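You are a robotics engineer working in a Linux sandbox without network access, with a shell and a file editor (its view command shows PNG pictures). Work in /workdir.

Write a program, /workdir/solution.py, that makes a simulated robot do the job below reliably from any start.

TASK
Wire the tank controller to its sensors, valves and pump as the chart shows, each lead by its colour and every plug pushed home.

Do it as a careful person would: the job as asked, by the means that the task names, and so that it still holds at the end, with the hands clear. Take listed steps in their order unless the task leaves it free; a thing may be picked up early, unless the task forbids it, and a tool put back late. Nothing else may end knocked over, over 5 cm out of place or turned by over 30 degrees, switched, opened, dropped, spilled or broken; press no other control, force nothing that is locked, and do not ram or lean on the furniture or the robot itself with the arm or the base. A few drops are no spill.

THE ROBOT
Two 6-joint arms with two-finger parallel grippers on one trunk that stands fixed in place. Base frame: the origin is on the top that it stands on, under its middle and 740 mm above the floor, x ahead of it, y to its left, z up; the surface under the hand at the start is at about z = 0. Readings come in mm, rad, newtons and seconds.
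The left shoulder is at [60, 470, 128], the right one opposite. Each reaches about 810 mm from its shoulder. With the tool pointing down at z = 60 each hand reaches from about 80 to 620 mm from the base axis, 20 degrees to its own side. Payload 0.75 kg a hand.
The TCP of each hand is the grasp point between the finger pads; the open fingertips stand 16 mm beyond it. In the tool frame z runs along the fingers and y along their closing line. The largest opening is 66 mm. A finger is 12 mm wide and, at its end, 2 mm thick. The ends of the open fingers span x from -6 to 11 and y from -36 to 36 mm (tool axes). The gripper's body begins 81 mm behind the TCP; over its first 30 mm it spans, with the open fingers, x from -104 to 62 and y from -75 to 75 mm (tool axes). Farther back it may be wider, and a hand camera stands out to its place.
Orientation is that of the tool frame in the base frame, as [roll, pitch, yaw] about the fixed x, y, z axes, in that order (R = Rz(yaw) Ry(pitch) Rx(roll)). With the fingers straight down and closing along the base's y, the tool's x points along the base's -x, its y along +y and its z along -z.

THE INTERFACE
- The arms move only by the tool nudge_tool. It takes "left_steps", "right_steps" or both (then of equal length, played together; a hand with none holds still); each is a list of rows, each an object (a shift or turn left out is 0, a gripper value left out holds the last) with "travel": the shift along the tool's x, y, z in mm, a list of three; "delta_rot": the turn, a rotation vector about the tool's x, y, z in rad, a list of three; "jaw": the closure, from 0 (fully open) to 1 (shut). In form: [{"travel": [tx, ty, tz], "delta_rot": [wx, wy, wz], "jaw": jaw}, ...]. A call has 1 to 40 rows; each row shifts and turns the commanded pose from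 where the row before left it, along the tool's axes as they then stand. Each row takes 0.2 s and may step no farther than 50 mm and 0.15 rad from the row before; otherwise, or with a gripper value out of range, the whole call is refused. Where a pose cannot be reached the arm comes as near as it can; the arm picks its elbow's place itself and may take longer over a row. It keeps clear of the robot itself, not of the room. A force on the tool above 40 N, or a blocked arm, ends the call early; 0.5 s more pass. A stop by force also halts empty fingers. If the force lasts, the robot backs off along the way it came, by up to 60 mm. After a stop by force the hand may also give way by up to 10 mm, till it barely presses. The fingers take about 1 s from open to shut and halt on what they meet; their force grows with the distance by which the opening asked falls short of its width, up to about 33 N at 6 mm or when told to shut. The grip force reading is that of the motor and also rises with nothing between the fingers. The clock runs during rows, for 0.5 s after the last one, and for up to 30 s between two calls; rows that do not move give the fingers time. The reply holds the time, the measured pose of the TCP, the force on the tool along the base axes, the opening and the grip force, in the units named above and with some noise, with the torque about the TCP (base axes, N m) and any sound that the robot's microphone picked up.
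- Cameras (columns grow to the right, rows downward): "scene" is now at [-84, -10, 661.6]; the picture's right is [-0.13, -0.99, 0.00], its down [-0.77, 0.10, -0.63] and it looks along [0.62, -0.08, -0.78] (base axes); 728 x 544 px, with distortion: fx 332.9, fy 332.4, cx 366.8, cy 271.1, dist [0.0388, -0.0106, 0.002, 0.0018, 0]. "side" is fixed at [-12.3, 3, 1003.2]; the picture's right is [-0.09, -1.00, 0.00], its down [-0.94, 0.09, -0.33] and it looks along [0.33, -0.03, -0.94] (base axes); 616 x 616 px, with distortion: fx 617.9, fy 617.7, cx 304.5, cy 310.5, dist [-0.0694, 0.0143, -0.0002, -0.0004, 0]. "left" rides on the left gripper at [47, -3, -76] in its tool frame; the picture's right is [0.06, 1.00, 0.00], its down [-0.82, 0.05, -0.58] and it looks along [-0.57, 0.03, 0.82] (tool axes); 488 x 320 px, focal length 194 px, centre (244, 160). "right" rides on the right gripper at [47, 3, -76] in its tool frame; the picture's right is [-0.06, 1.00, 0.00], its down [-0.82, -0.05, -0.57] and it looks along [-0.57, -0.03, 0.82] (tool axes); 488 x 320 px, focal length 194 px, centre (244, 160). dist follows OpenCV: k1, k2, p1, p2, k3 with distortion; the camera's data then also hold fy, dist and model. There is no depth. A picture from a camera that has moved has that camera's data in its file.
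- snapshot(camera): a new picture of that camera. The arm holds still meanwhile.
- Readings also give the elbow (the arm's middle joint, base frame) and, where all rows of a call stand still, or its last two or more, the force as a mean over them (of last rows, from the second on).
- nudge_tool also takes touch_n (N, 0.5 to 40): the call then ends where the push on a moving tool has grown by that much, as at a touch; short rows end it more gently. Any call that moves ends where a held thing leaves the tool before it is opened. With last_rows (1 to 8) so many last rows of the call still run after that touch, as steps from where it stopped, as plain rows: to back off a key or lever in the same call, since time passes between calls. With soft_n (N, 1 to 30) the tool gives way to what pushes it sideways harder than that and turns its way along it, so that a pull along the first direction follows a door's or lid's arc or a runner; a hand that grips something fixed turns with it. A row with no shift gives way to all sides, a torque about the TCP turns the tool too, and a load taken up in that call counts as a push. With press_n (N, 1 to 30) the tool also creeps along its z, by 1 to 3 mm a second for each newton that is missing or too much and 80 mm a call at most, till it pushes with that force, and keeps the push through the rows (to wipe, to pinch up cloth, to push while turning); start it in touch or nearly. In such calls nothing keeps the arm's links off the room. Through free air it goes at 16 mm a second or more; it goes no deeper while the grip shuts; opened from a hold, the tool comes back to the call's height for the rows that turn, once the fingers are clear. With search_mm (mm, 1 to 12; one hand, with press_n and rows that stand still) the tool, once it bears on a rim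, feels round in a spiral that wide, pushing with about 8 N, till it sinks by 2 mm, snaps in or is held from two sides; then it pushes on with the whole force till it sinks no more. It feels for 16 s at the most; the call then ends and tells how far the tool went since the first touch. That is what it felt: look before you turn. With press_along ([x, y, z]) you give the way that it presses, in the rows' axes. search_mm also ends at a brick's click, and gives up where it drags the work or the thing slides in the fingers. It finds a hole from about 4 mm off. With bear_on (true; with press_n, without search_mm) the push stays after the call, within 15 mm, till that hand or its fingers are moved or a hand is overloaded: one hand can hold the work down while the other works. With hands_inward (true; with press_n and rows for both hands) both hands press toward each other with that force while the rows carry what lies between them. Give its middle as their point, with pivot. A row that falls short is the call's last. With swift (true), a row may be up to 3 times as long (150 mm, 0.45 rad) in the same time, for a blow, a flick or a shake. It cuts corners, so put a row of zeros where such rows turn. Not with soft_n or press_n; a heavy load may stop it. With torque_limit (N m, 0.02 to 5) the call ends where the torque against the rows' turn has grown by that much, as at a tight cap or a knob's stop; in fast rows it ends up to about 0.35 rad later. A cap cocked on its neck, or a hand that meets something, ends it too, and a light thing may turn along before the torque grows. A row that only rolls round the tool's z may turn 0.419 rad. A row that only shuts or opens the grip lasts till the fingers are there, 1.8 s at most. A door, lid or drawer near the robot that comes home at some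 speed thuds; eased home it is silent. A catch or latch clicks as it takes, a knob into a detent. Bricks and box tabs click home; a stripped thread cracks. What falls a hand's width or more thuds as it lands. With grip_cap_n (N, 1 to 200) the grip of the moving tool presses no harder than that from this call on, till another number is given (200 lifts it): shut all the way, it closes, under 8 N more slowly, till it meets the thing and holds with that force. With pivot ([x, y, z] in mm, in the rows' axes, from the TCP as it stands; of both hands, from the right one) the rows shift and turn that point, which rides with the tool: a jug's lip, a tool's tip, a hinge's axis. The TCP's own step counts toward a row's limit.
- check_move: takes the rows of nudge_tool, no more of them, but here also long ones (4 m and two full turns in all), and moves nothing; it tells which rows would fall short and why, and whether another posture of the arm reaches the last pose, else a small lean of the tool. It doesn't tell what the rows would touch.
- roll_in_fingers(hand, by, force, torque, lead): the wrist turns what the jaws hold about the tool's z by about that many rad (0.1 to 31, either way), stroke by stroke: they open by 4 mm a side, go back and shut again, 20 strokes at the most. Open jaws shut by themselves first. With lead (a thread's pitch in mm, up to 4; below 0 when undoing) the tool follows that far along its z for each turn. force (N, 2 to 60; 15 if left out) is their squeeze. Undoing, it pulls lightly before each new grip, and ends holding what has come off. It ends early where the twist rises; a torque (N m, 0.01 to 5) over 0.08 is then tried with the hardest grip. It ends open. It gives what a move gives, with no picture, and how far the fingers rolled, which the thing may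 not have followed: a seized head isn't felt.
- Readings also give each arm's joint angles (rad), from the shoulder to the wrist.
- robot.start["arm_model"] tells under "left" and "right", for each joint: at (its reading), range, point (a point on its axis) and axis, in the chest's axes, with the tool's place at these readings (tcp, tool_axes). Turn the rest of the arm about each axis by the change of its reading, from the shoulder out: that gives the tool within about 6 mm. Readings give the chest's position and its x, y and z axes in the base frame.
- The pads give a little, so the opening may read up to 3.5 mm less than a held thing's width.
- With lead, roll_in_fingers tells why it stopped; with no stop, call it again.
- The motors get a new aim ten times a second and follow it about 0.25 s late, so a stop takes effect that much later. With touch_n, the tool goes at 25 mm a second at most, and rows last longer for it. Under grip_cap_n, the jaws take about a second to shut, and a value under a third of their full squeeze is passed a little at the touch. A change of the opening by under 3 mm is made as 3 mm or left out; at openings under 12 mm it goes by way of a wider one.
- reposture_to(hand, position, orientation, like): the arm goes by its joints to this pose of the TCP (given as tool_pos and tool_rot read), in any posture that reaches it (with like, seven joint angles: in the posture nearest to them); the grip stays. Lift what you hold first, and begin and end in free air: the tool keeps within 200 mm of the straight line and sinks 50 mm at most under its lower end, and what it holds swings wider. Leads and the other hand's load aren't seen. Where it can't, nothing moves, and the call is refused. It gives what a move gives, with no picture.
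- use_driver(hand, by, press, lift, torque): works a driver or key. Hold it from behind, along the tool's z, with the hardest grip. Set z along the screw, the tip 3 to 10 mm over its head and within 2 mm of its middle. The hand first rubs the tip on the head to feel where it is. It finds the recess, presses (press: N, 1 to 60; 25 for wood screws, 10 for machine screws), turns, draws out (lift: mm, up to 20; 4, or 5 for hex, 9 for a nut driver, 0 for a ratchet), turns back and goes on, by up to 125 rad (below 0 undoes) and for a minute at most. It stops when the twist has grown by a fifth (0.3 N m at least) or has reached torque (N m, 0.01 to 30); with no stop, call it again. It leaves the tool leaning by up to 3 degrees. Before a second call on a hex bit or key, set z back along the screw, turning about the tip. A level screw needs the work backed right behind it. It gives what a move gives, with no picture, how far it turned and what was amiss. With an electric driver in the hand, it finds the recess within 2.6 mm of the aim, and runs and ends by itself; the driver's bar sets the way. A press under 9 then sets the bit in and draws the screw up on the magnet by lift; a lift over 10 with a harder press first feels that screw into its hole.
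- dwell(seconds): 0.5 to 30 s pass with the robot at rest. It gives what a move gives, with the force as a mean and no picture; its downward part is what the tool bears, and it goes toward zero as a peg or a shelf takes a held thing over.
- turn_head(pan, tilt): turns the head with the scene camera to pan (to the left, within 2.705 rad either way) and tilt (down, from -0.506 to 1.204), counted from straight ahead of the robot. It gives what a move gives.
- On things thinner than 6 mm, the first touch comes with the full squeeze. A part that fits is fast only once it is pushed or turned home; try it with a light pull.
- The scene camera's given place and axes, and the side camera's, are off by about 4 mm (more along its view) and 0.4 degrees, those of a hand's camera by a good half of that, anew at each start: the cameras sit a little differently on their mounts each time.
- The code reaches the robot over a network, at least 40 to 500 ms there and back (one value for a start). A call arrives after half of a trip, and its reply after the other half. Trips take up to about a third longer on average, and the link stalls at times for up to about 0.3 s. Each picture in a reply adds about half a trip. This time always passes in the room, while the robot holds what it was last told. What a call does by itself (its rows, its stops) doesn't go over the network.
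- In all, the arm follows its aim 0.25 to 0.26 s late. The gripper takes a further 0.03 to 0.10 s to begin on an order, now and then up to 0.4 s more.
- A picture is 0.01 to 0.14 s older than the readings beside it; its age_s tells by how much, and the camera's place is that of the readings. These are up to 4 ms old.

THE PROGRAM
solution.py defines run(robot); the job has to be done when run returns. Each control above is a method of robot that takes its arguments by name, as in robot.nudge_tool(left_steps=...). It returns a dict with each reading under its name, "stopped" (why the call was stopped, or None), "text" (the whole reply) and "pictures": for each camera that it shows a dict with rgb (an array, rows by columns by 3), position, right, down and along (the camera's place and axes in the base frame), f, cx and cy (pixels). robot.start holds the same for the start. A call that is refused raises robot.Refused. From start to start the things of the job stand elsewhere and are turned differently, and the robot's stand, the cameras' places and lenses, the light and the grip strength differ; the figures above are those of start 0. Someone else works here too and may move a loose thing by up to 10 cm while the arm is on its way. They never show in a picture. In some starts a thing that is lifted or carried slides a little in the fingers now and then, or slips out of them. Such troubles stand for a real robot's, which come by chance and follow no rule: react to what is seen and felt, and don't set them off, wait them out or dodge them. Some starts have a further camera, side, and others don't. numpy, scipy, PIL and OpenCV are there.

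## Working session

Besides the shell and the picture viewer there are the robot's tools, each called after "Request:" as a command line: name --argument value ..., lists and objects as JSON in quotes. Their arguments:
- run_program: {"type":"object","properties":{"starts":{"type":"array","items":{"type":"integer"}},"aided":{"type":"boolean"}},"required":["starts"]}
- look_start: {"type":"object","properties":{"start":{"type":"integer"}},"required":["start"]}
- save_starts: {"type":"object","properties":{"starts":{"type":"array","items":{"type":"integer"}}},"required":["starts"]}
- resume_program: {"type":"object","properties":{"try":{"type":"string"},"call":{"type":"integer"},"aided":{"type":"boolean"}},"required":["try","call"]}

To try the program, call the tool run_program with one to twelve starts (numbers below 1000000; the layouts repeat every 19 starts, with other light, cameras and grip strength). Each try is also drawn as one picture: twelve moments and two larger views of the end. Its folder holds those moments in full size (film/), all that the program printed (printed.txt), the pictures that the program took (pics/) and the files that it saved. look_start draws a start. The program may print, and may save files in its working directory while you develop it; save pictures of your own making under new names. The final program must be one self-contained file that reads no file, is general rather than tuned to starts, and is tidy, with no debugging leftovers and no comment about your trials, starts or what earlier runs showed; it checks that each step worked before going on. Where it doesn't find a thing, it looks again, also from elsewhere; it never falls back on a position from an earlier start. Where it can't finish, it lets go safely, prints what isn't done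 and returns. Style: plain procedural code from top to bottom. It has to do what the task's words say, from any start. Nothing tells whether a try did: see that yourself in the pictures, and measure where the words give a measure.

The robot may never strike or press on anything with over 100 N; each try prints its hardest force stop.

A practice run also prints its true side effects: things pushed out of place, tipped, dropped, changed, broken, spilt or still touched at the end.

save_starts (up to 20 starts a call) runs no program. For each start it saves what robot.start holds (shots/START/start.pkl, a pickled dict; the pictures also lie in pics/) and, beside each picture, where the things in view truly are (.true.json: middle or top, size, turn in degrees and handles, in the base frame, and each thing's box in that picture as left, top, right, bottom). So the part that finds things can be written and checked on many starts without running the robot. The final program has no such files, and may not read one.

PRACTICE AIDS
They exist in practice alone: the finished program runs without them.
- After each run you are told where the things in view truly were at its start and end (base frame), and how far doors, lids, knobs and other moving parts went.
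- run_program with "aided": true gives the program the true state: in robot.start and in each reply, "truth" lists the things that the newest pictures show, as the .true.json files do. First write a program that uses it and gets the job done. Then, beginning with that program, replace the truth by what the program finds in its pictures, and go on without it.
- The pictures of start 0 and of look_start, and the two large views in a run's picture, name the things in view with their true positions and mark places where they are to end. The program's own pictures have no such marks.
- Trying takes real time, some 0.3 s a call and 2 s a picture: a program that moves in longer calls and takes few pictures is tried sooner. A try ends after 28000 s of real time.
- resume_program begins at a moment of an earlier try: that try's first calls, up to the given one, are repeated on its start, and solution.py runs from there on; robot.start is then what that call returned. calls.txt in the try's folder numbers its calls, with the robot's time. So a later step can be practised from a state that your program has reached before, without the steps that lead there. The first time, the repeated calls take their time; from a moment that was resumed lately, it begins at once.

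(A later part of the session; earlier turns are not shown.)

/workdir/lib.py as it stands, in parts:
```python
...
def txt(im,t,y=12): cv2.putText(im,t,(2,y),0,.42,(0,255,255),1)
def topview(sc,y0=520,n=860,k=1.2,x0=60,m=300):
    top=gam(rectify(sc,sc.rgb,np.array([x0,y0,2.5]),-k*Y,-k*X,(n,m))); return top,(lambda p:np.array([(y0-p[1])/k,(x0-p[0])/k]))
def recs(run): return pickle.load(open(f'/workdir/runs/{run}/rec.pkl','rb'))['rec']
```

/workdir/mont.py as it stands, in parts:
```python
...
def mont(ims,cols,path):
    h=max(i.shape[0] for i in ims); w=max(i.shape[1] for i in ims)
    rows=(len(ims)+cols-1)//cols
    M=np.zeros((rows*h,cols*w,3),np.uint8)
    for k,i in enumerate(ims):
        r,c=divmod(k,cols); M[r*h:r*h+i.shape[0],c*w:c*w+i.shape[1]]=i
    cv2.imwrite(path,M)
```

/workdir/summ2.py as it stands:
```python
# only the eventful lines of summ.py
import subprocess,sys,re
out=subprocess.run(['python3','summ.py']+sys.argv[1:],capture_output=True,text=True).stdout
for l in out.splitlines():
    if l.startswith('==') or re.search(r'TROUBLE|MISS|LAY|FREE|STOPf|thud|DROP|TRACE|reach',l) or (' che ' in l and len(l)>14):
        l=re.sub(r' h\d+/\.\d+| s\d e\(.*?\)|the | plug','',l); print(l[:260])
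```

Request:
run_program --starts '[21,22,25,28,29,30,33,35,38,39,45,50]'

```text
start 21: the program ran to its end; ended at 649 s after 395 calls; force stops 0; side effects: none; picture: runs/021_start21/film.png
truly, at the start (base frame, mm): blue lead middle [142.0, -79.0, 3.0]; blue plug middle [125.0, 167.0, 7.0], turned 177.0 degrees; blue plug middle [159.0, -325.0, 7.0], turned 178.0 degrees; yellow lead middle [167.0, 17.0, 3.0]; yellow plug middle [131.0, 261.0, 7.0], turned -178.0 degrees; yellow plug middle [203.0, -227.0, 7.0], turned -178.0 degrees; green lead middle [244.0, -41.0, 3.0]; green plug middle [252.0, 206.0, 7.0], turned 173.0 degrees; green plug middle [237.0, -287.0, 7.0], turned 170.0 degrees; red lead middle [340.0, -67.0, 3.0]; red plug middle [341.0, 180.0, 7.0], turned 166.0 degrees; red plug middle [338.0, -314.0, 7.0], turned 173.0 degrees; white lead middle [294.0, 25.0, 3.0]; white plug middle [266.0, 270.0, 7.0], turned -179.0 degrees; white plug middle [280.0, -219.0, 7.0], turned 149.0 degrees; wiring chart middle [584.0, -30.0, 187.0], turned -90.0 degrees
truly, at the end (base frame, mm): blue lead middle [244.0, 159.0, 18.0]; blue plug middle [356.0, 300.0, 40.0], turned -68.0 degrees; blue plug middle [356.0, 26.0, 40.0], turned 90.0 degrees; yellow lead middle [240.0, 53.0, 17.0]; yellow plug middle [356.0, 180.0, 40.0], turned 56.0 degrees; yellow plug middle [356.0, -66.0, 40.0], turned -54.0 degrees; green lead middle [248.0, -77.0, 18.0]; green plug middle [356.0, 72.0, 40.0], turned 10.0 degrees; green plug middle [356.0, -220.0, 40.0], turned 87.0 degrees; red lead middle [253.0, -181.0, 17.0]; red plug middle [356.0, -20.0, 40.0], turned -88.0 degrees; red plug middle [356.0, -320.0, 40.0], turned 104.0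 degrees; white lead middle [254.0, -251.0, 18.0]; white plug middle [356.0, -112.0, 40.0], turned 67.0 degrees; white plug middle [356.0, -420.0, 40.0], turned 94.0 degrees; tie mounts carton middle [540.0, 633.0, 15.0], turned -86.0 degrees
All leads are wired and pushed home.

start 22: the program ran to its end; ended at 952 s after 722 calls; force stops 2, the hardest at 46 N; side effects: none; picture: runs/021_start22/film.png
truly, at the start (base frame, mm): blue lead middle [257.0, 50.0, 3.0]; blue plug middle [282.0, 295.0, 7.0], turned 167.0 degrees; blue plug middle [233.0, -196.0, 7.0], turned 167.0 degrees; yellow lead middle [354.0, -207.0, 4.0]; yellow plug middle [271.0, 12.0, 7.0], turned 40.0 degrees; yellow plug middle [348.0, -450.0, 7.0], turned 170.0 degrees; green lead middle [301.0, -52.0, 4.0]; green plug middle [320.0, 193.0, 7.0], turned 169.0 degrees; green plug middle [318.0, -296.0, 7.0], turned -167.0 degrees; red lead middle [305.0, -145.0, 3.0]; red plug middle [329.0, 95.0, 7.0], turned 172.0 degrees; red plug middle [290.0, -382.0, 7.0], turned -168.0 degrees; white lead middle [385.0, -51.0, 4.0]; white plug middle [390.0, 193.0, 7.0], turned -179.0 degrees; white plug middle [403.0, -291.0, 7.0], turned -156.0 degrees; wiring chart middle [630.0, -100.0, 187.0], turned -90.0 degrees
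truly, at the end (base frame, mm): blue lead middle [294.0, 110.0, 18.0]; blue plug middle [406.0, 250.0, 40.0], turned -92.0 degrees; blue plug middle [406.0, -24.0, 40.0], turned -91.0 degrees; yellow lead middle [361.0, -67.0, 25.0]; yellow plug middle [405.0, 129.0, 40.0], turned 93.0 degrees; yellow plug middle [412.0, -292.0, 7.0], turned 4.0 degrees; green lead middle [334.0, -137.0, 31.0]; green plug middle [406.0, -270.0, 40.0], turned -90.0 degrees; green plug middle [406.0, 21.0, 40.0], turned -88.0 degrees; red lead middle [300.0, -223.0, 16.0]; red plug middle [406.0, -70.0, 40.0], turned -88.0 degrees; red plug middle [405.0, -370.0, 40.0], turned 115.0 degrees; white lead middle [329.0, -288.0, 22.0]; white plug middle [406.0, -470.0, 40.0], turned 90.0 degrees; white plug middle [405.0, -161.0, 39.0], turned -90.0 degrees; tie mounts carton middle [590.0, 583.0, 15.0], turned -86.0 degrees
Not done: the yellow lead is not home in port 4

start 25: the program ran to its end; ended at 576 s after 438 calls; force stops 0; side effects: none; picture: runs/021_start25/film.png
truly, at the start (base frame, mm): blue lead middle [292.0, 191.0, 6.0]; blue plug middle [246.0, 434.0, 7.0], turned -168.0 degrees; blue plug middle [354.0, -47.0, 7.0], turned 16.0 degrees; yellow lead middle [166.0, 15.0, 3.0]; yellow plug middle [132.0, 260.0, 7.0], turned -178.0 degrees; yellow plug middle [201.0, -229.0, 7.0], turned -178.0 degrees; green lead middle [271.0, 35.0, 7.0]; green plug middle [354.0, 258.0, 9.0], turned 157.0 degrees; green plug middle [251.0, -209.0, 7.0], turned -4.0 degrees; red lead middle [312.0, -53.0, 4.0]; red plug middle [300.0, 192.0, 7.0], turned -172.0 degrees; red plug middle [324.0, -298.0, 7.0], turned -178.0 degrees; white lead middle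 [323.0, 124.0, 4.0]; white plug middle [322.0, 370.0, 7.0], turned 0.0 degrees; white plug middle [313.0, -123.0, 7.0], turned 178.0 degrees; wiring chart middle [585.0, 20.0, 187.0], turned -90.0 degrees
truly, at the end (base frame, mm): blue lead middle [268.0, 176.0, 20.0]; blue plug middle [356.0, 350.0, 39.0], turned 86.0 degrees; blue plug middle [355.0, 75.0, 40.0], turned 93.0 degrees; yellow lead middle [240.0, 103.0, 17.0]; yellow plug middle [356.0, 230.0, 39.0], turned 56.0 degrees; yellow plug middle [356.0, -16.0, 40.0], turned -91.0 degrees; green lead middle [263.0, -34.0, 21.0]; green plug middle [355.0, 122.0, 40.0], turned 86.0 degrees; green plug middle [356.0, -170.0, 40.0], turned 93.0 degrees; red lead middle [267.0, -97.0, 21.0]; red plug middle [356.0, 30.0, 40.0], turned -89.0 degrees; red plug middle [355.0, -270.0, 40.0], turned -93.0 degrees; white lead middle [252.0, -217.0, 15.0]; white plug middle [356.0, -62.0, 40.0], turned -86.0 degrees; white plug middle [356.0, -370.0, 40.0], turned -99.0 degrees; rail stops carton middle [540.0, -636.0, 23.0], turned -87.0 degrees
All leads are wired and pushed home.

start 28: the program ran to its end; ended at 633 s after 446 calls; force stops 0; side effects: none; picture: runs/021_start28/film.png
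truly, at the start (base frame, mm): blue lead middle [144.0, 32.0, 3.0]; blue plug middle [145.0, 279.0, 7.0], turned 173.0 degrees; blue plug middle [143.0, -215.0, 7.0], turned 173.0 degrees; yellow lead middle [217.0, -52.0, 5.0]; yellow plug middle [285.0, 180.0, 8.0], turned 145.0 degrees; yellow plug middle [202.0, -297.0, 8.0], turned -4.0 degrees; green lead middle [231.0, 191.0, 4.0]; green plug middle [239.0, 438.0, 8.0], turned -1.0 degrees; green plug middle [218.0, -54.0, 8.0], turned 174.0 degrees; red lead middle [223.0, 89.0, 4.0]; red plug middle [216.0, 335.0, 8.0], turned 177.0 degrees; red plug middle [249.0, -155.0, 8.0], turned 8.0 degrees; white lead middle [313.0, 147.0, 3.0]; white plug middle [316.0, 394.0, 7.0], turned 174.0 degrees; white plug middle [309.0, -99.0, 7.0], turned 171.0 degrees; wiring chart middle [585.0, 70.0, 187.0], turned -90.0 degrees
truly, at the end (base frame, mm): blue lead middle [244.0, 260.0, 17.0]; blue plug middle [356.0, 400.0, 40.0], turned -65.0 degrees; blue plug middle [356.0, 126.0, 40.0], turned -94.0 degrees; yellow lead middle [269.0, 113.0, 17.0]; yellow plug middle [355.0, 279.0, 40.0], turned 87.0 degrees; yellow plug middle [356.0, 34.0, 40.0], turned 91.0 degrees; green lead middle [290.0, 41.0, 24.0]; green plug middle [356.0, 172.0, 40.0], turned 91.0 degrees; green plug middle [355.0, -119.0, 40.0], turned 96.0 degrees; red lead middle [256.0, -70.0, 17.0]; red plug middle [356.0, 80.0, 40.0], turned 91.0 degrees; red plug middle [356.0, -220.0, 40.0], turned 90.0 degrees; white lead middle [257.0, -155.0, 19.0]; white plug middle [355.0, -12.0, 39.0], turned -83.0 degrees; white plug middle [355.0, -320.0, 39.0], turned 143.0 degrees; rail stops carton middle [540.0, -586.0, 23.0], turned -87.0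 degrees
All leads are wired and pushed home.

start 29: the program ran to its end; ended at 750 s after 489 calls; force stops 0; side effects: none; picture: runs/021_start29/film.png
truly, at the start (base frame, mm): blue lead middle [246.0, 302.0, 3.0]; blue plug middle [215.0, 547.0, 7.0], turned 179.0 degrees; blue plug middle [249.0, 56.0, 7.0], turned 162.0 degrees; yellow lead middle [151.0, 39.0, 3.0]; yellow plug middle [168.0, 285.0, 7.0], turned 170.0 degrees; yellow plug middle [134.0, -208.0, 7.0], turned 170.0 degrees; green lead middle [293.0, 216.0, 3.0]; green plug middle [295.0, 462.0, 7.0], turned 172.0 degrees; green plug middle [290.0, -31.0, 7.0], turned 169.0 degrees; red lead middle [224.0, 70.0, 3.0]; red plug middle [221.0, 317.0, 7.0], turned 166.0 degrees; red plug middle [227.0, -176.0, 7.0], turned 175.0 degrees; white lead middle [272.0, 86.0, 3.0]; white plug middle [261.0, 333.0, 7.0], turned 178.0 degrees; white plug middle [283.0, -160.0, 7.0], turned 173.0 degrees; rail stops carton middle [490.0, -536.0, 23.0], turned -87.0 degrees
truly, at the end (base frame, mm): blue lead middle [274.0, 253.0, 36.0]; blue plug middle [305.0, 175.0, 40.0], turned 94.0 degrees; blue plug middle [305.0, 449.0, 40.0], turned 93.0 degrees; yellow lead middle [190.0, 209.0, 19.0]; yellow plug middle [306.0, 330.0, 40.0], turned 94.0 degrees; yellow plug middle [306.0, 84.0, 40.0], turned 86.0 degrees; green lead middle [200.0, 73.0, 16.0]; green plug middle [306.0, 222.0, 40.0], turned 88.0 degrees; green plug middle [306.0, -70.0, 40.0], turned 90.0 degrees; red lead middle [199.0, -23.0, 18.0]; red plug middle [306.0, 130.0, 40.0], turned -95.0 degrees; red plug middle [306.0, -170.0, 40.0], turned -127.0 degrees; white lead middle [271.0, -60.0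, 35.0]; white plug middle [305.0, 39.0, 40.0], turned -89.0 degrees; white plug middle [305.0, -269.0, 40.0], turned 90.0 degrees; rail stops carton middle [490.0, -536.0, 23.0], turned -87.0 degrees
All leads are wired and pushed home.

start 30: the program ran to its end; ended at 502 s after 368 calls; force stops 0; side effects: none; picture: runs/021_start30/film.png
truly, at the start (base frame, mm): blue lead middle [151.0, -14.0, 3.0]; blue plug middle [135.0, 233.0, 7.0], turned 177.0 degrees; blue plug middle [167.0, -260.0, 7.0], turned 177.0 degrees; yellow lead middle [211.0, -148.0, 3.0]; yellow plug middle [211.0, 99.0, 7.0], turned 174.0 degrees; yellow plug middle [212.0, -395.0, 7.0], turned 174.0 degrees; green lead middle [255.0, 97.0, 3.0]; green plug middle [257.0, 344.0, 7.0], turned 165.0 degrees; green plug middle [250.0, -150.0, 7.0], turned 158.0 degrees; red lead middle [309.0, -92.0, 3.0]; red plug middle [350.0, 144.0, 7.0], turned 174.0 degrees; red plug middle [293.0, -325.0, 7.0], turned -167.0 degrees; white lead middle [336.0, 3.0, 28.0]; white plug middle [469.0, 63.0, 85.0], turned 59.0 degrees; white plug middle [327.0, -214.0, 7.0], turned 3.0 degrees; wiring chart middle [584.0, -30.0, 187.0], turned -90.0 degrees
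truly, at the end (base frame, mm): blue lead middle [244.0, 160.0, 19.0]; blue plug middle [356.0, 300.0, 40.0], turned -98.0 degrees; blue plug middle [356.0, 26.0, 40.0], turned -89.0 degrees; yellow lead middle [241.0, 61.0, 21.0]; yellow plug middle [355.0, 180.0, 40.0], turned 87.0 degrees; yellow plug middle [356.0, -66.0, 40.0], turned 90.0 degrees; green lead middle [247.0, -76.0, 17.0]; green plug middle [356.0, 72.0, 40.0], turned -90.0 degrees; green plug middle [355.0, -220.0, 40.0], turned -91.0 degrees; red lead middle [250.0, -184.0, 19.0]; red plug middle [355.0, -21.0, 40.0], turned -88.0 degrees; red plug middle [356.0, -320.0, 40.0], turned 97.0 degrees; white lead middle [252.0, -268.0, 18.0]; white plug middle [356.0, -112.0, 39.0], turned 84.0 degrees; white plug middle [355.0, -420.0, 39.0], turned 94.0 degrees; tie mounts carton middle [540.0, 633.0, 15.0], turned -86.0 degrees
All leads are wired and pushed home.

start 33: the program ran to its end; ended at 473 s after 342 calls; force stops 0; side effects: none; picture: runs/021_start33/film.png
truly, at the start (base frame, mm): blue lead middle [236.0, 143.0, 4.0]; blue plug middle [262.0, 386.0, 7.0], turned 173.0 degrees; blue plug middle [216.0, -100.0, 7.0], turned 160.0 degrees; yellow lead middle [222.0, 43.0, 3.0]; yellow plug middle [204.0, 289.0, 7.0], turned 171.0 degrees; yellow plug middle [253.0, -202.0, 7.0], turned -174.0 degrees; green lead middle [307.0, 45.0, 3.0]; green plug middle [311.0, 292.0, 7.0], turned 174.0 degrees; green plug middle [304.0, -201.0, 7.0], turned 171.0 degrees; red lead middle [326.0, -26.0, 3.0]; red plug middle [335.0, 221.0, 7.0], turned 166.0 degrees; red plug middle [318.0, -273.0, 7.0], turned 172.0 degrees; white lead middle [374.0, -39.0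, 3.0]; white plug middle [389.0, 208.0, 7.0], turned 171.0 degrees; white plug middle [358.0, -285.0, 7.0], turned 168.0 degrees; wiring chart middle [635.0, 20.0, 187.0], turned -90.0 degrees
truly, at the end (base frame, mm): blue lead middle [294.0, 210.0, 17.0]; blue plug middle [406.0, 350.0, 40.0], turned -91.0 degrees; blue plug middle [406.0, 76.0, 40.0], turned -93.0 degrees; yellow lead middle [289.0, 104.0, 19.0]; yellow plug middle [406.0, 230.0, 40.0], turned -91.0 degrees; yellow plug middle [406.0, -16.0, 40.0], turned -94.0 degrees; green lead middle [298.0, -27.0, 16.0]; green plug middle [406.0, 122.0, 40.0], turned -89.0 degrees; green plug middle [406.0, -170.0, 40.0], turned -97.0 degrees; red lead middle [300.0, -121.0, 17.0]; red plug middle [406.0, 30.0, 40.0], turned -94.0 degrees; red plug middle [406.0, -270.0, 40.0], turned 147.0 degrees; white lead middle [302.0, -219.0, 17.0]; white plug middle [405.0, -62.0, 39.0], turned 56.0 degrees; white plug middle [406.0, -370.0, 40.0], turned 111.0 degrees; rail stops carton middle [590.0, -636.0, 23.0], turned -87.0 degrees
All leads are wired and pushed home.

start 35: the program ran to its end; ended at 613 s after 360 calls; force stops 0; side effects: none; picture: runs/021_start35/film.png
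truly, at the start (base frame, mm): blue lead middle [148.0, 28.0, 3.0]; blue plug middle [153.0, 275.0, 7.0], turned 172.0 degrees; blue plug middle [142.0, -219.0, 7.0], turned 172.0 degrees; yellow lead middle [236.0, -32.0, 4.0]; yellow plug middle [331.0, 190.0, 7.0], turned -36.0 degrees; yellow plug middle [218.0, -272.0, 7.0], turned -175.0 degrees; green lead middle [209.0, 88.0, 3.0]; green plug middle [233.0, 334.0, 7.0], turned 173.0 degrees; green plug middle [185.0, -157.0, 7.0], turned 169.0 degrees; red lead middle [274.0, -3.0, 3.0]; red plug middle [271.0, 244.0, 7.0], turned 158.0 degrees; red plug middle [285.0, -250.0, 7.0], turned 169.0 degrees; white lead middle [293.0, 99.0, 3.0]; white plug middle [285.0, 346.0, 7.0], turned 172.0 degrees; white plug middle [297.0, -148.0, 7.0], turned 165.0 degrees; wiring chart middle [582.0, 61.0, 187.0], turned -91.0 degrees
truly, at the end (base frame, mm): blue lead middle [244.0, 260.0, 17.0]; blue plug middle [356.0, 400.0, 40.0], turned 82.0 degrees; blue plug middle [356.0, 126.0, 40.0], turned -160.0 degrees; yellow lead middle [271.0, 111.0, 21.0]; yellow plug middle [355.0, 280.0, 40.0], turned -87.0 degrees; yellow plug middle [356.0, 34.0, 40.0], turned -90.0 degrees; green lead middle [249.0, 22.0, 17.0]; green plug middle [356.0, 172.0, 40.0], turned -89.0 degrees; green plug middle [356.0, -120.0, 40.0], turned -95.0 degrees; red lead middle [286.0, -104.0, 16.0]; red plug middle [356.0, 80.0, 40.0], turned -88.0 degrees; red plug middle [356.0, -220.0, 40.0], turned -95.0 degrees; white lead middle [254.0, -161.0, 15.0]; white plug middle [356.0, -12.0, 40.0], turned -88.0 degrees; white plug middle [355.0, -320.0, 39.0], turned -171.0 degrees; rail stops carton middle [540.0, -586.0, 23.0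], turned -87.0 degrees
All leads are wired and pushed home.

start 38: the program ran to its end; ended at 542 s after 376 calls; force stops 0; side effects: none; picture: runs/021_start38/film.png
truly, at the start (base frame, mm): blue lead middle [187.0, -55.0, 3.0]; blue plug middle [149.0, 188.0, 7.0], turned -178.0 degrees; blue plug middle [226.0, -299.0, 7.0], turned -177.0 degrees; yellow lead middle [309.0, -96.0, 4.0]; yellow plug middle [255.0, 143.0, 7.0], turned -173.0 degrees; yellow plug middle [375.0, -331.0, 7.0], turned -173.0 degrees; green lead middle [283.0, 17.0, 4.0]; green plug middle [278.0, 261.0, 7.0], turned -176.0 degrees; green plug middle [296.0, -226.0, 7.0], turned -174.0 degrees; red lead middle [335.0, -108.0, 3.0]; red plug middle [348.0, 136.0, 7.0], turned 170.0 degrees; red plug middle [333.0, -349.0, 7.0], turned -171.0 degrees; white lead middle [372.0, 38.0, 3.0]; white plug middle [377.0, 284.0, 7.0], turned 169.0 degrees; white plug middle [393.0, -206.0, 7.0], turned -176.0 degrees; wiring chart middle [634.0, -30.0, 187.0], turned -90.0 degrees
truly, at the end (base frame, mm): blue lead middle [294.0, 161.0, 17.0]; blue plug middle [405.0, 300.0, 40.0], turned -91.0 degrees; blue plug middle [406.0, 26.0, 40.0], turned -94.0 degrees; yellow lead middle [323.0, 6.0, 21.0]; yellow plug middle [406.0, 180.0, 40.0], turned 85.0 degrees; yellow plug middle [406.0, -67.0, 40.0], turned -89.0 degrees; green lead middle [310.0, -70.0, 19.0]; green plug middle [405.0, 72.0, 40.0], turned 97.0 degrees; green plug middle [406.0, -220.0, 40.0], turned 93.0 degrees; red lead middle [336.0, -156.0, 26.0]; red plug middle [405.0, -319.0, 40.0], turned 89.0 degrees; red plug middle [406.0, -20.0, 40.0], turned 90.0 degrees; white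 lead middle [306.0, -263.0, 17.0]; white plug middle [405.0, -112.0, 39.0], turned 15.0 degrees; white plug middle [406.0, -420.0, 40.0], turned 91.0 degrees
All leads are wired and pushed home.

start 39: the program ran to its end; ended at 673 s after 384 calls; force stops 0; side effects: none; picture: runs/021_start39/film.png
truly, at the start (base frame, mm): blue lead middle [211.0, -119.0, 3.0]; blue plug middle [194.0, 127.0, 7.0], turned 177.0 degrees; blue plug middle [227.0, -366.0, 7.0], turned 177.0 degrees; yellow lead middle [269.0, -231.0, 3.0]; yellow plug middle [269.0, 16.0, 7.0], turned 173.0 degrees; yellow plug middle [268.0, -478.0, 7.0], turned 173.0 degrees; green lead middle [382.0, 33.0, 3.0]; green plug middle [383.0, 280.0, 7.0], turned 174.0 degrees; green plug middle [381.0, -214.0, 7.0], turned 172.0 degrees; red lead middle [293.0, -51.0, 3.0]; red plug middle [277.0, 195.0, 7.0], turned 172.0 degrees; red plug middle [308.0, -297.0, 7.0], turned 178.0 degrees; white lead middle [349.0, -69.0, 3.0]; white plug middle [331.0, 177.0, 7.0], turned 179.0 degrees; white plug middle [367.0, -315.0, 7.0], turned 176.0 degrees; wiring chart middle [635.0, -90.0, 187.0], turned -90.0 degrees
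truly, at the end (base frame, mm): blue lead middle [294.0, 110.0, 19.0]; blue plug middle [406.0, 250.0, 40.0], turned -99.0 degrees; blue plug middle [406.0, -24.0, 40.0], turned -90.0 degrees; yellow lead middle [289.0, 4.0, 18.0]; yellow plug middle [406.0, 130.0, 40.0], turned -85.0 degrees; yellow plug middle [406.0, -116.0, 40.0], turned -92.0 degrees; green lead middle [298.0, -125.0, 19.0]; green plug middle [406.0, 22.0, 40.0], turned -89.0 degrees; green plug middle [406.0, -270.0, 40.0], turned 93.0 degrees; red lead middle [299.0, -225.0, 18.0]; red plug middle [406.0, -70.0, 40.0], turned -89.0 degrees; red plug middle [406.0, -370.0, 40.0], turned -106.0 degrees; white lead middle [302.0, -302.0, 17.0]; white plug middle [406.0, -162.0, 40.0], turned -89.0 degrees; white plug middle [405.0, -469.0, 40.0], turned 93.0 degrees; tie mounts carton middle [590.0, 583.0, 15.0], turned -86.0 degrees
All leads are wired and pushed home.

start 45: the program ran to its end; ended at 598 s after 392 calls; force stops 0; side effects: none; picture: runs/021_start45/film.png
truly, at the start (base frame, mm): blue lead middle [195.0, -66.0, 3.0]; blue plug middle [230.0, 178.0, 7.0], turned 165.0 degrees; blue plug middle [161.0, -311.0, 7.0], turned 166.0 degrees; yellow lead middle [259.0, -154.0, 3.0]; yellow plug middle [278.0, 92.0, 7.0], turned 169.0 degrees; yellow plug middle [241.0, -400.0, 7.0], turned 169.0 degrees; green lead middle [297.0, -54.0, 3.0]; green plug middle [296.0, 193.0, 7.0], turned 175.0 degrees; green plug middle [297.0, -301.0, 7.0], turned 172.0 degrees; red lead middle [342.0, -212.0, 3.0]; red plug middle [335.0, 35.0, 7.0], turned 170.0 degrees; red plug middle [350.0, -458.0, 7.0], turned 176.0 degrees; white lead middle [371.0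, 25.0, 3.0]; white plug middle [385.0, 271.0, 7.0], turned 172.0 degrees; white plug middle [358.0, -221.0, 7.0], turned 169.0 degrees; wiring chart middle [634.0, -44.0, 187.0], turned -90.0 degrees
truly, at the end (base frame, mm): blue lead middle [294.0, 110.0, 19.0]; blue plug middle [406.0, 250.0, 40.0], turned 86.0 degrees; blue plug middle [406.0, -24.0, 40.0], turned -87.0 degrees; yellow lead middle [289.0, 4.0, 17.0]; yellow plug middle [405.0, 130.0, 40.0], turned 88.0 degrees; yellow plug middle [405.0, -116.0, 40.0], turned -93.0 degrees; green lead middle [297.0, -125.0, 19.0]; green plug middle [406.0, 22.0, 40.0], turned -88.0 degrees; green plug middle [404.0, -270.0, 40.0], turned -87.0 degrees; red lead middle [307.0, -227.0, 15.0]; red plug middle [406.0, -70.0, 40.0], turned 84.0 degrees; red plug middle [405.0, -370.0, 40.0], turned 88.0 degrees; white lead middle [311.0, -334.0, 20.0]; white plug middle [405.0, -163.0, 40.0], turned -84.0 degrees; white plug middle [405.0, -470.0, 40.0], turned 89.0 degrees; tie mounts carton middle [590.0, 583.0, 15.0], turned -86.0 degrees
All leads are wired and pushed home.

start 50: the program ran to its end; ended at 915 s after 573 calls; force stops 0; side effects: none; picture: runs/021_start50/film.png
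truly, at the start (base frame, mm): blue lead middle [187.0, 25.0, 3.0]; blue plug middle [198.0, 272.0, 7.0], turned 171.0 degrees; blue plug middle [177.0, -221.0, 7.0], turned 171.0 degrees; yellow lead middle [364.0, -119.0, 5.0]; yellow plug middle [385.0, 126.0, 8.0], turned -15.0 degrees; yellow plug middle [348.0, -365.0, 8.0], turned 175.0 degrees; green lead middle [370.0, -47.0, 4.0]; green plug middle [391.0, 197.0, 8.0], turned 166.0 degrees; green plug middle [377.0, -292.0, 8.0], turned 9.0 degrees; red lead middle [288.0, 46.0, 3.0]; red plug middle [266.0, 292.0, 7.0], turned 173.0 degrees; red plug middle [309.0, -200.0, 7.0], turned 179.0 degrees; white lead middle [341.0, 98.0, 3.0]; white plug middle [338.0, 344.0, 7.0], turned 175.0 degrees; white plug middle [343.0, -149.0, 8.0], turned -1.0 degrees; wiring chart middle [633.0, -47.0, 187.0], turned -90.0 degrees
truly, at the end (base frame, mm): blue lead middle [295.0, 209.0, 17.0]; blue plug middle [406.0, 350.0, 40.0], turned -53.0 degrees; blue plug middle [406.0, 76.0, 40.0], turned -95.0 degrees; yellow lead middle [340.0, 57.0, 20.0]; yellow plug middle [405.0, 229.0, 40.0], turned -87.0 degrees; yellow plug middle [406.0, -16.0, 40.0], turned -90.0 degrees; green lead middle [349.0, -12.0, 15.0]; green plug middle [405.0, 122.0, 40.0], turned 86.0 degrees; green plug middle [405.0, -170.0, 40.0], turned 90.0 degrees; red lead middle [300.0, -125.0, 18.0]; red plug middle [406.0, 30.0, 40.0], turned -91.0 degrees; red plug middle [406.0, -270.0, 40.0], turned 85.0 degrees; white lead middle [338.0, -182.0, 17.0]; white plug middle [406.0, -62.0, 40.0], turned -88.0 degrees; white plug middle [405.0, -369.0, 40.0], turned 90.0 degrees; rail stops carton middle [590.0, -636.0, 23.0], turned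 -87.0 degrees
All leads are wired and pushed home.
```

```bash
cd /workdir; python3 summ2.py 021; grep -A14 "connect green 7" runs/021_start45/log.txt | cut -c1-200 | head -5; grep -n "check green\|check" runs/021_start45/log.txt | grep -v connect | cut -c1-200
```

```text
== 021_start21
 241 gre 7: w16.5 TROUBLE(green was not taken by its barrel alone) LAY
 272 gre 7: w3.4 TROUBLE(green was missed) DROP 3.4
 293 gre 7: w15.8 TROUBLE(green was not taken by its barrel alone) LAY
 323 gre 7: FREE green right [-120. -190. 2.5] [23. 55.4 0. ]  PULL [-120. -190. 2.5] [23. 55.4 0. ] 2.5
== 021_start22
  62 whi 9: TROUBLE(neither hand can get at plug)
  62 whi 9: TROUBLE(white cannot be freed)
  62 whi 9: TROUBLE(neither hand can get at plug)
  62 whi 9: TROUBLE(white cannot be freed)
  62 whi 9: w13.6 LAY
 140 whi 4: TROUBLE(neither hand can get at plug)
 140 whi 4: FREE white right [-112. -282. 2.5] [-83.1 34.4 0.  PULL [-118. -278. 2.5] [-83.1 34.4 0. ] 2.2 TROUBLE(a cable holds right hand back)
 165 whi 4: TROUBLE(neither hand can get at plug)
 165 whi 4: FREE white right [-110. -320. 2.5] [-83.1 34.4 0.  PULL [-110. -320. 2.5] [-83.1 34.4 0. ] 2.8 TROUBLE(a cable holds right hand back)
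 191 whi 4: TROUBLE(neither hand can get at plug)
 191 whi 4: FREE white right [-106. -246. 2.5] [-83.1 -34.4 0. STOPf PULL [-118. -240. 2.5] [-83.1 -34.4 0. ] 2.3
 216 whi 4: STOPf w0.0 TROUBLE(white was missed) DROP 0.0
 308 yel 3: TROUBLE(neither hand can get at plug)
 308 yel 3: TROUBLE(yellow cannot be freed)
 308 yel 3: TROUBLE(neither hand can get at plug)
 308 yel 3: TROUBLE(yellow cannot be freed)
 308 yel 3: TROUBLE(neither hand can get at plug)
 308 yel 3: TROUBLE(yellow cannot be freed)
 308 yel 3: TROUBLE(neither hand can get at plug)
 308 yel 3: TROUBLE(yellow cannot be freed)
 308 yel 3: TROUBLE(neither hand can get at plug)
 308 yel 3: TROUBLE(yellow cannot be freed)
 308 yel 3: TROUBLE(neither hand can get at plug)
 308 yel 3: TROUBLE(yellow cannot be freed)
 408 gre 7: w14.0 TROUBLE(green was not taken by its barrel alone) LAY
 467 gre 0: w13.6 TROUBLE(a cable came up with green) LAY
 494 gre 0: w13.9 TROUBLE(green was not taken by its barrel alone) LAY
 666 che 9: 10>6.8 18>7.6 24>7.9 29>7.9 34>8.1
 695 yel 3: TROUBLE(yellow cannot be freed)
 704 yel 3: TROUBLE(yellow cannot be freed)
 712 yel 3: TROUBLE(yellow cannot be freed)
 720 yel 3: TROUBLE(yellow cannot be freed)
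 729 yel 3: TROUBLE(yellow cannot be freed)
 737 yel 3: TROUBLE(yellow cannot be freed)
 745 yel 3: TROUBLE(yellow cannot be freed)
 753 yel 3: TROUBLE(yellow cannot be freed)
 760 yel 3: TROUBLE(yellow cannot be freed)
 768 yel 3: TROUBLE(yellow cannot be freed)
 776 yel 3: TROUBLE(yellow cannot be freed)
 784 yel 3: TROUBLE(yellow cannot be freed)
 826 yel 3: TROUBLE(yellow cannot be freed)
 834 yel 3: TROUBLE(yellow cannot be freed)
 842 yel 3: TROUBLE(yellow cannot be freed)
 850 yel 3: TROUBLE(yellow cannot be freed)
 858 yel 3: TROUBLE(yellow cannot be freed)
 866 yel 3: TROUBLE(yellow cannot be freed)
 875 yel 3: TROUBLE(yellow cannot be freed)
 882 yel 3: TROUBLE(yellow cannot be freed)
 890 yel 3: TROUBLE(yellow cannot be freed)
 898 yel 3: TROUBLE(yellow cannot be freed)
 906 yel 3: TROUBLE(yellow cannot be freed)
 914 yel 3: TROUBLE(yellow cannot be freed)
== 021_start25
 167 blu 1: TROUBLE(neither hand can get at plug)
 167 blu 1: FREE blue left [-74. 56. 2.5] [-91.9 91.9 0. ] -4. PULL [-74. 52. 2.5] [-91.9 91.9 0. ] 2.1 TROUBLE(a cable holds left hand back)
 194 blu 1: w13.4 TROUBLE(blue was not taken by its barrel alone) LAY
 219 blu 1: FREE blue left [-106. -8. 2.5] [ 0. 60. 0.] -35.8 PULL [-106. -8. 2.5] [ 0. 60. 0.] 2.3
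 313 whi 4: w13.9 TROUBLE(a cable came up with white) LAY
 535 che 5: 10>7.1 18>7.4 24>8.0 29>8.2 34>8.7
== 021_start28
 177 yel 3: w14.1 TROUBLE(a cable came up with yellow) LAY
 204 yel 3: w13.7 TROUBLE(a cable came up with yellow) LAY
 309 red 2: w14.4 TROUBLE(a cable came up with red) LAY
 382 gre 7: w3.7 TROUBLE(green was missed) DROP 3.7
 403 gre 7: w3.7 TROUBLE(green was missed) DROP 3.7
== 021_start29
 116 gre 0: w13.4 TROUBLE(a cable came up with green) LAY
 148 gre 0: w13.9 TROUBLE(a cable came up with green) LAY
 184 gre 0: w13.9 TROUBLE(a cable came up with green) LAY
 216 gre 0: FREE green left [-120. -12. 2.5] [ -68.9 -166.3 0. PULL [-120. -14. 2.5] [ -68.9 -166.3 0. ] 2.1
 376 blu 5: TROUBLE(neither hand can get at plug)
 376 blu 5: FREE blue left [-102. 250. 2.5] [-23. -55.4 0. ] - PULL [-100. 250. 2.5] [-23. -55.4 0. ] 2.9
 402 blu 5: TROUBLE(neither hand can get at plug)
 402 blu 5: FREE blue left [-128. 212. 2.5] [-42.4 -42.4 0. ]  PULL [-126. 212. 2.5] [-42.4 -42.4 0. ] 2.7
 429 blu 5: TROUBLE(neither hand can get at plug)
 429 blu 5: FREE blue left [-172. 178. 2.5] [ 49.7 -120.1 0. ] TROUBLE(blue cable cannot be taken)
== 021_start30
 170 whi 4: w13.3 TROUBLE(white was not taken by its barrel alone) LAY
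 226 gre 7: w6.7 TROUBLE(green was not taken by its barrel alone) LAY
== 021_start33
== 021_start35
 308 red 2: FREE red right [-116. -226. 2.5] [ 49.7 -120.1 0.  PULL [-118. -226. 2.5] [ 49.7 -120.1 0. ] 1.8
== 021_start38
 102 whi 4: w13.8 TROUBLE(a cable came up with white) LAY
== 021_start39
 179 whi 9: w13.4 LAY
 449 yel 3: w15.4 TROUBLE(yellow was not taken by its barrel alone) LAY
== 021_start45
  67 whi 9: w13.4 TROUBLE(white has shifted in fingers) LAY
 146 whi 4: STOPf TROUBLE(right arm met something) DROP 0.0
== 021_start50
  72 gre 7: w13.4 TROUBLE(a cable came up with green) LAY
 206 whi 9: w13.4 10>-0.7 MISS 10>6.4* 18>7.3* 18>7.4*
 262 whi 4: w13.6 TROUBLE(a cable came up with white) LAY
 300 whi 4: w13.7 TROUBLE(a cable came up with white) LAY
 337 whi 4: w13.4 10>-2.4 MISS 10>1.6 18>2.9 STOPb 24>3.5 STOPb 29>5.7 STOPb 34>5.8 MISS 10>2.0 18>6.7* 18>6.8*
 468 yel 3: w6.7 TROUBLE(yellow was not taken by its barrel alone) LAY
 499 yel 3: w13.4 TROUBLE(a cable came up with yellow) LAY
 533 yel 3: w13.4 TROUBLE(a cable came up with yellow) LAY
 576 yel 3: FREE yellow right [-96. -42. 2.5] [-49.7 120.1 0.  PULL [-98. -22. 2.5] [-49.7 120.1 0. ] 2.7 TROUBLE(a cable holds right hand back)
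 605 yel 3: w13.7 TROUBLE(yellow was not taken by its barrel alone) LAY
 296.8 connect green 7 [(array([-139., -194.,    7.]), -99, np.float64(0.92)), (array([-124.,  291.,    7.]), 93, np.float64(0.91))]
 296.8   grasp {'lean': 0.26, 'roll': 0.0, 'along': 0.0, 'opening': 28.0, 'floor': 0.0, 'flip': 0.0, 'cost': 0.0} None
 303.6   seen green [-135.7 -195.4    8.2] -95.3 rough 1.00 fit 0.75 tilt 0.9 [0.3 0.6 0.8]
 303.6   grasp {'lean': 0.26, 'roll': 0.0, 'along': 0.0, 'opening': 28.0, 'floor': 3.5, 'flip': 0.0, 'cost': 4.0} None
 305.7   seen green [-135.1 -194.6    9.2] -96.1 rough 1.00 fit 0.78 tilt 0.2 [0.6 1.7 1. ]
263: 563.7   check green 0 [-0.3  0.4  0. ] 0.91 0.73
266: 566.3   check yellow 6 [-0.2  0.1  0. ] 0.85 0.73
269: 568.9   check blue 5 [ 0.2  0.1 -0. ] 0.84 0.74
272: 579.2   check blue 1 [ 0.4 -0.2  0. ] 0.9 0.77
275: 581.4   check red 2 [0. 0. 0.] 0.94 0.74
278: 583.6   check yellow 3 [-0.3 -0.1  0.1] 0.91 0.73
281: 585.8   check white 4 [-0.2 -0.9  0.1] 0.82 0.63
284: 588.4   check green 7 [-0.9  0.1 -0.1] 0.81 0.71
287: 591.1   check red 8 [ 0.2 -0.6 -0. ] 0.91 0.76
290: 593.7   check white 9 [0.1 0.2 0. ] 0.85 0.66
```

View /workdir/runs/021_start22/film.png

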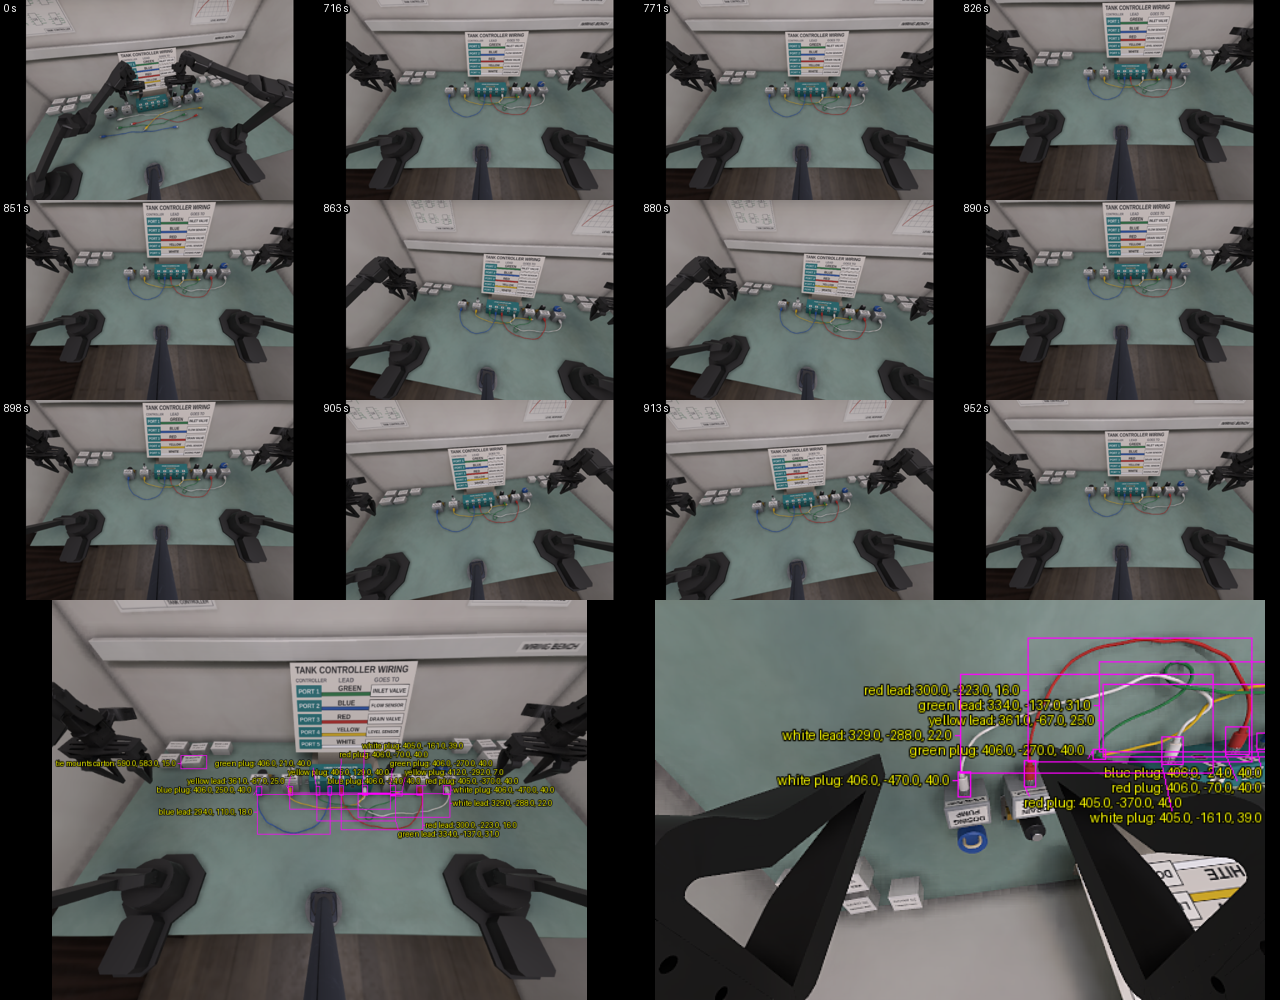

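```bash
cd /workdir; cat show3.py; python3 show3.py 2 021_start22:62,140,245,276,308,695:500 ; grep -E "connect|lay down" runs/021_start22/log.txt | cut -c1-200 | uniq -s 7 | head -24
```

```text
exec(open('lib.py').read())
# show3.py cols RUN:t,t,t:y0:x0   zoomed top views
ims=[]
for spec in sys.argv[2:]:
    run,ts,y0=spec.split(':'); R=recs(run)
    for t in map(float,ts.split(',')):
        r=min((r for r in R if r['kind']=='scene'),key=lambda r:abs(r['t']-t))
        im=topview(r['camera'],float(y0)+240,440,1.1,50,270)[0]; txt(im,'%s %.0f'%(run.split('start')[1],r['t'])); ims.append(im)
mont(ims,int(sys.argv[1]),'v/a.png')
  62.5 connect white 9 [(array([-29., 258.,   7.]), 93, np.float64(0.87)), (array([ -17., -221.,    7.]), -75, np.float64(0.82))]
  62.5 connect white 9 [(array([-29., 258.,   7.]), 93, np.float64(0.87)), (array([ -17., -221.,    7.]), -75, np.float64(0.81))]
  62.5 connect white 9 [(array([-29., 258.,   7.]), 93, np.float64(0.86)), (array([ -17., -221.,    7.]), -75, np.float64(0.82))]
  62.5 connect white 9 [(array([-29., 258.,   7.]), 93, np.float64(0.86)), (array([ -17., -220.,    7.]), -75, np.float64(0.82))]
  62.5 connect white 9 [(array([-29., 258.,   7.]), 93, np.float64(0.87)), (array([ -17., -220.,    7.]), -75, np.float64(0.82))]
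  88.1   lay down [-200  180] 1.6231562043547265
 104.2 connect white 9 [(array([  -6., -251.,    7.]), -75, np.float64(0.86)), (array([-204.,  186.,    7.]), 102, np.float64(0.85))]
 140.6 connect white 4 [(array([  -9., -274.,    7.]), -78, np.float64(0.76))]
 165.7 connect white 4 [(array([  -9., -275.,    7.]), -78, np.float64(0.76))]
 216.5 connect white 4 [(array([ -18., -272.,    7.]), -48, np.float64(0.83))]
 234.2 connect white 4 [(array([ -19., -274.,    7.]), -54, np.float64(0.8))]
 268.4 connect yellow 6 [(array([-164.,   63.,    7.]), 72, np.float64(0.73)), (array([  -7., -208.,    7.]), -93, np.float64(0.63))]
 308.4 connect yellow 3 [(array([  -7., -218.,    7.]), -93, np.float64(0.65))]
 308.4 connect yellow 3 [(array([  -7., -216.,    7.]), -93, np.float64(0.64))]
 308.4 connect yellow 3 [(array([  -7., -218.,    7.]), -93, np.float64(0.65))]
 308.4 connect yellow 3 [(array([  -7., -216.,    7.]), -93, np.float64(0.64))]
 308.4 connect yellow 3 [(array([  -7., -216.,    7.]), -93, np.float64(0.65))]
 308.4 connect yellow 3 [(array([  -7., -218.,    7.]), -93, np.float64(0.65))]
 308.4 connect red 8 [(array([-221., -330.,    7.]), -108, np.float64(0.78)), (array([-92., 136.,   7.]), 78, np.float64(0.74))]
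 367.8 connect red 2 [(array([-98., 114.,   7.]), 75, np.float64(0.76))]
 408.0 connect green 7 [(array([-102.,  238.,    7.]), 78, np.float64(0.82)), (array([-112., -218.,    7.]), -63, np.float64(0.59))]
 419.0   lay down [ -70 -260] -1.0596559293548318
 429.5 connect green 7 [(array([-112.,  215.,    7.]), 81, np.float64(0.81))]
 467.8 connect green 0 [(array([ -69., -272.,    7.]), -39, np.float64(0.69))]
```

View /workdir/v/a.png

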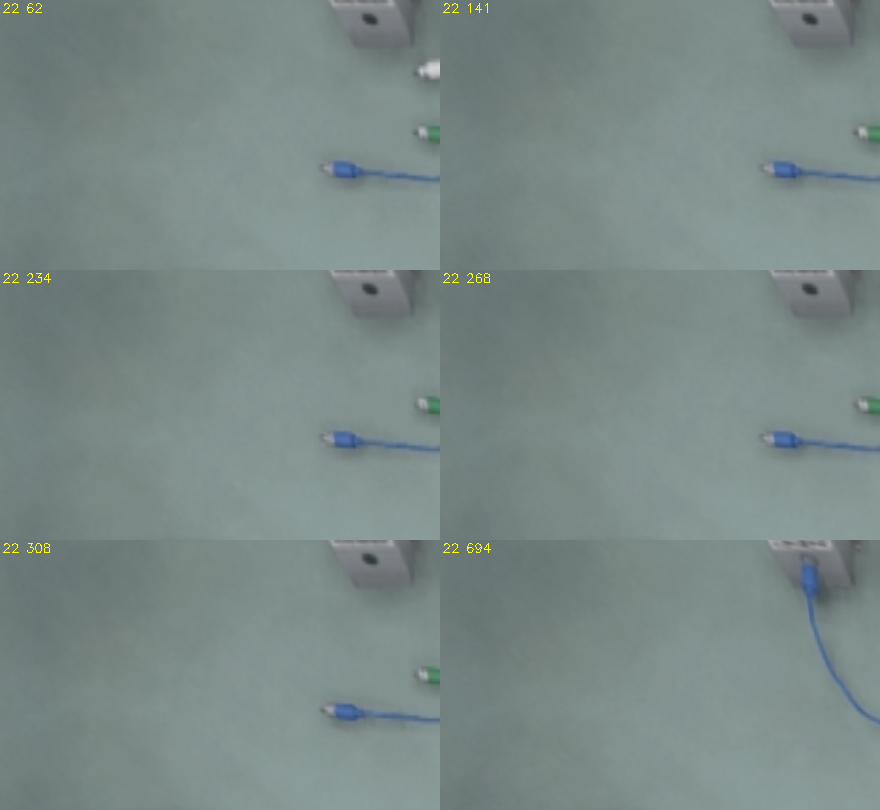

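```bash
cd /workdir; cat > show4.py <<'E'
exec(open('lib.py').read())
# show4.py cols RUN:t,t,t   wide top views
ims=[]
for spec in sys.argv[2:]:
    run,ts=spec.split(':'); R=recs(run)
    for t in map(float,ts.split(',')):
        r=min((r for r in R if r['kind']=='scene'),key=lambda r:abs(r['t']-t))
        im=topview(r['camera'],400,700,1.25,45,230)[0]; txt(im,'%s %.0f'%(run.split('start')[1],r['t'])); ims.append(im)
mont(ims,int(sys.argv[1]),'v/a.png')
E
python3 show4.py 2 021_start22:62,104,140,234,268,308,467,695
```

```text
(no output)
```

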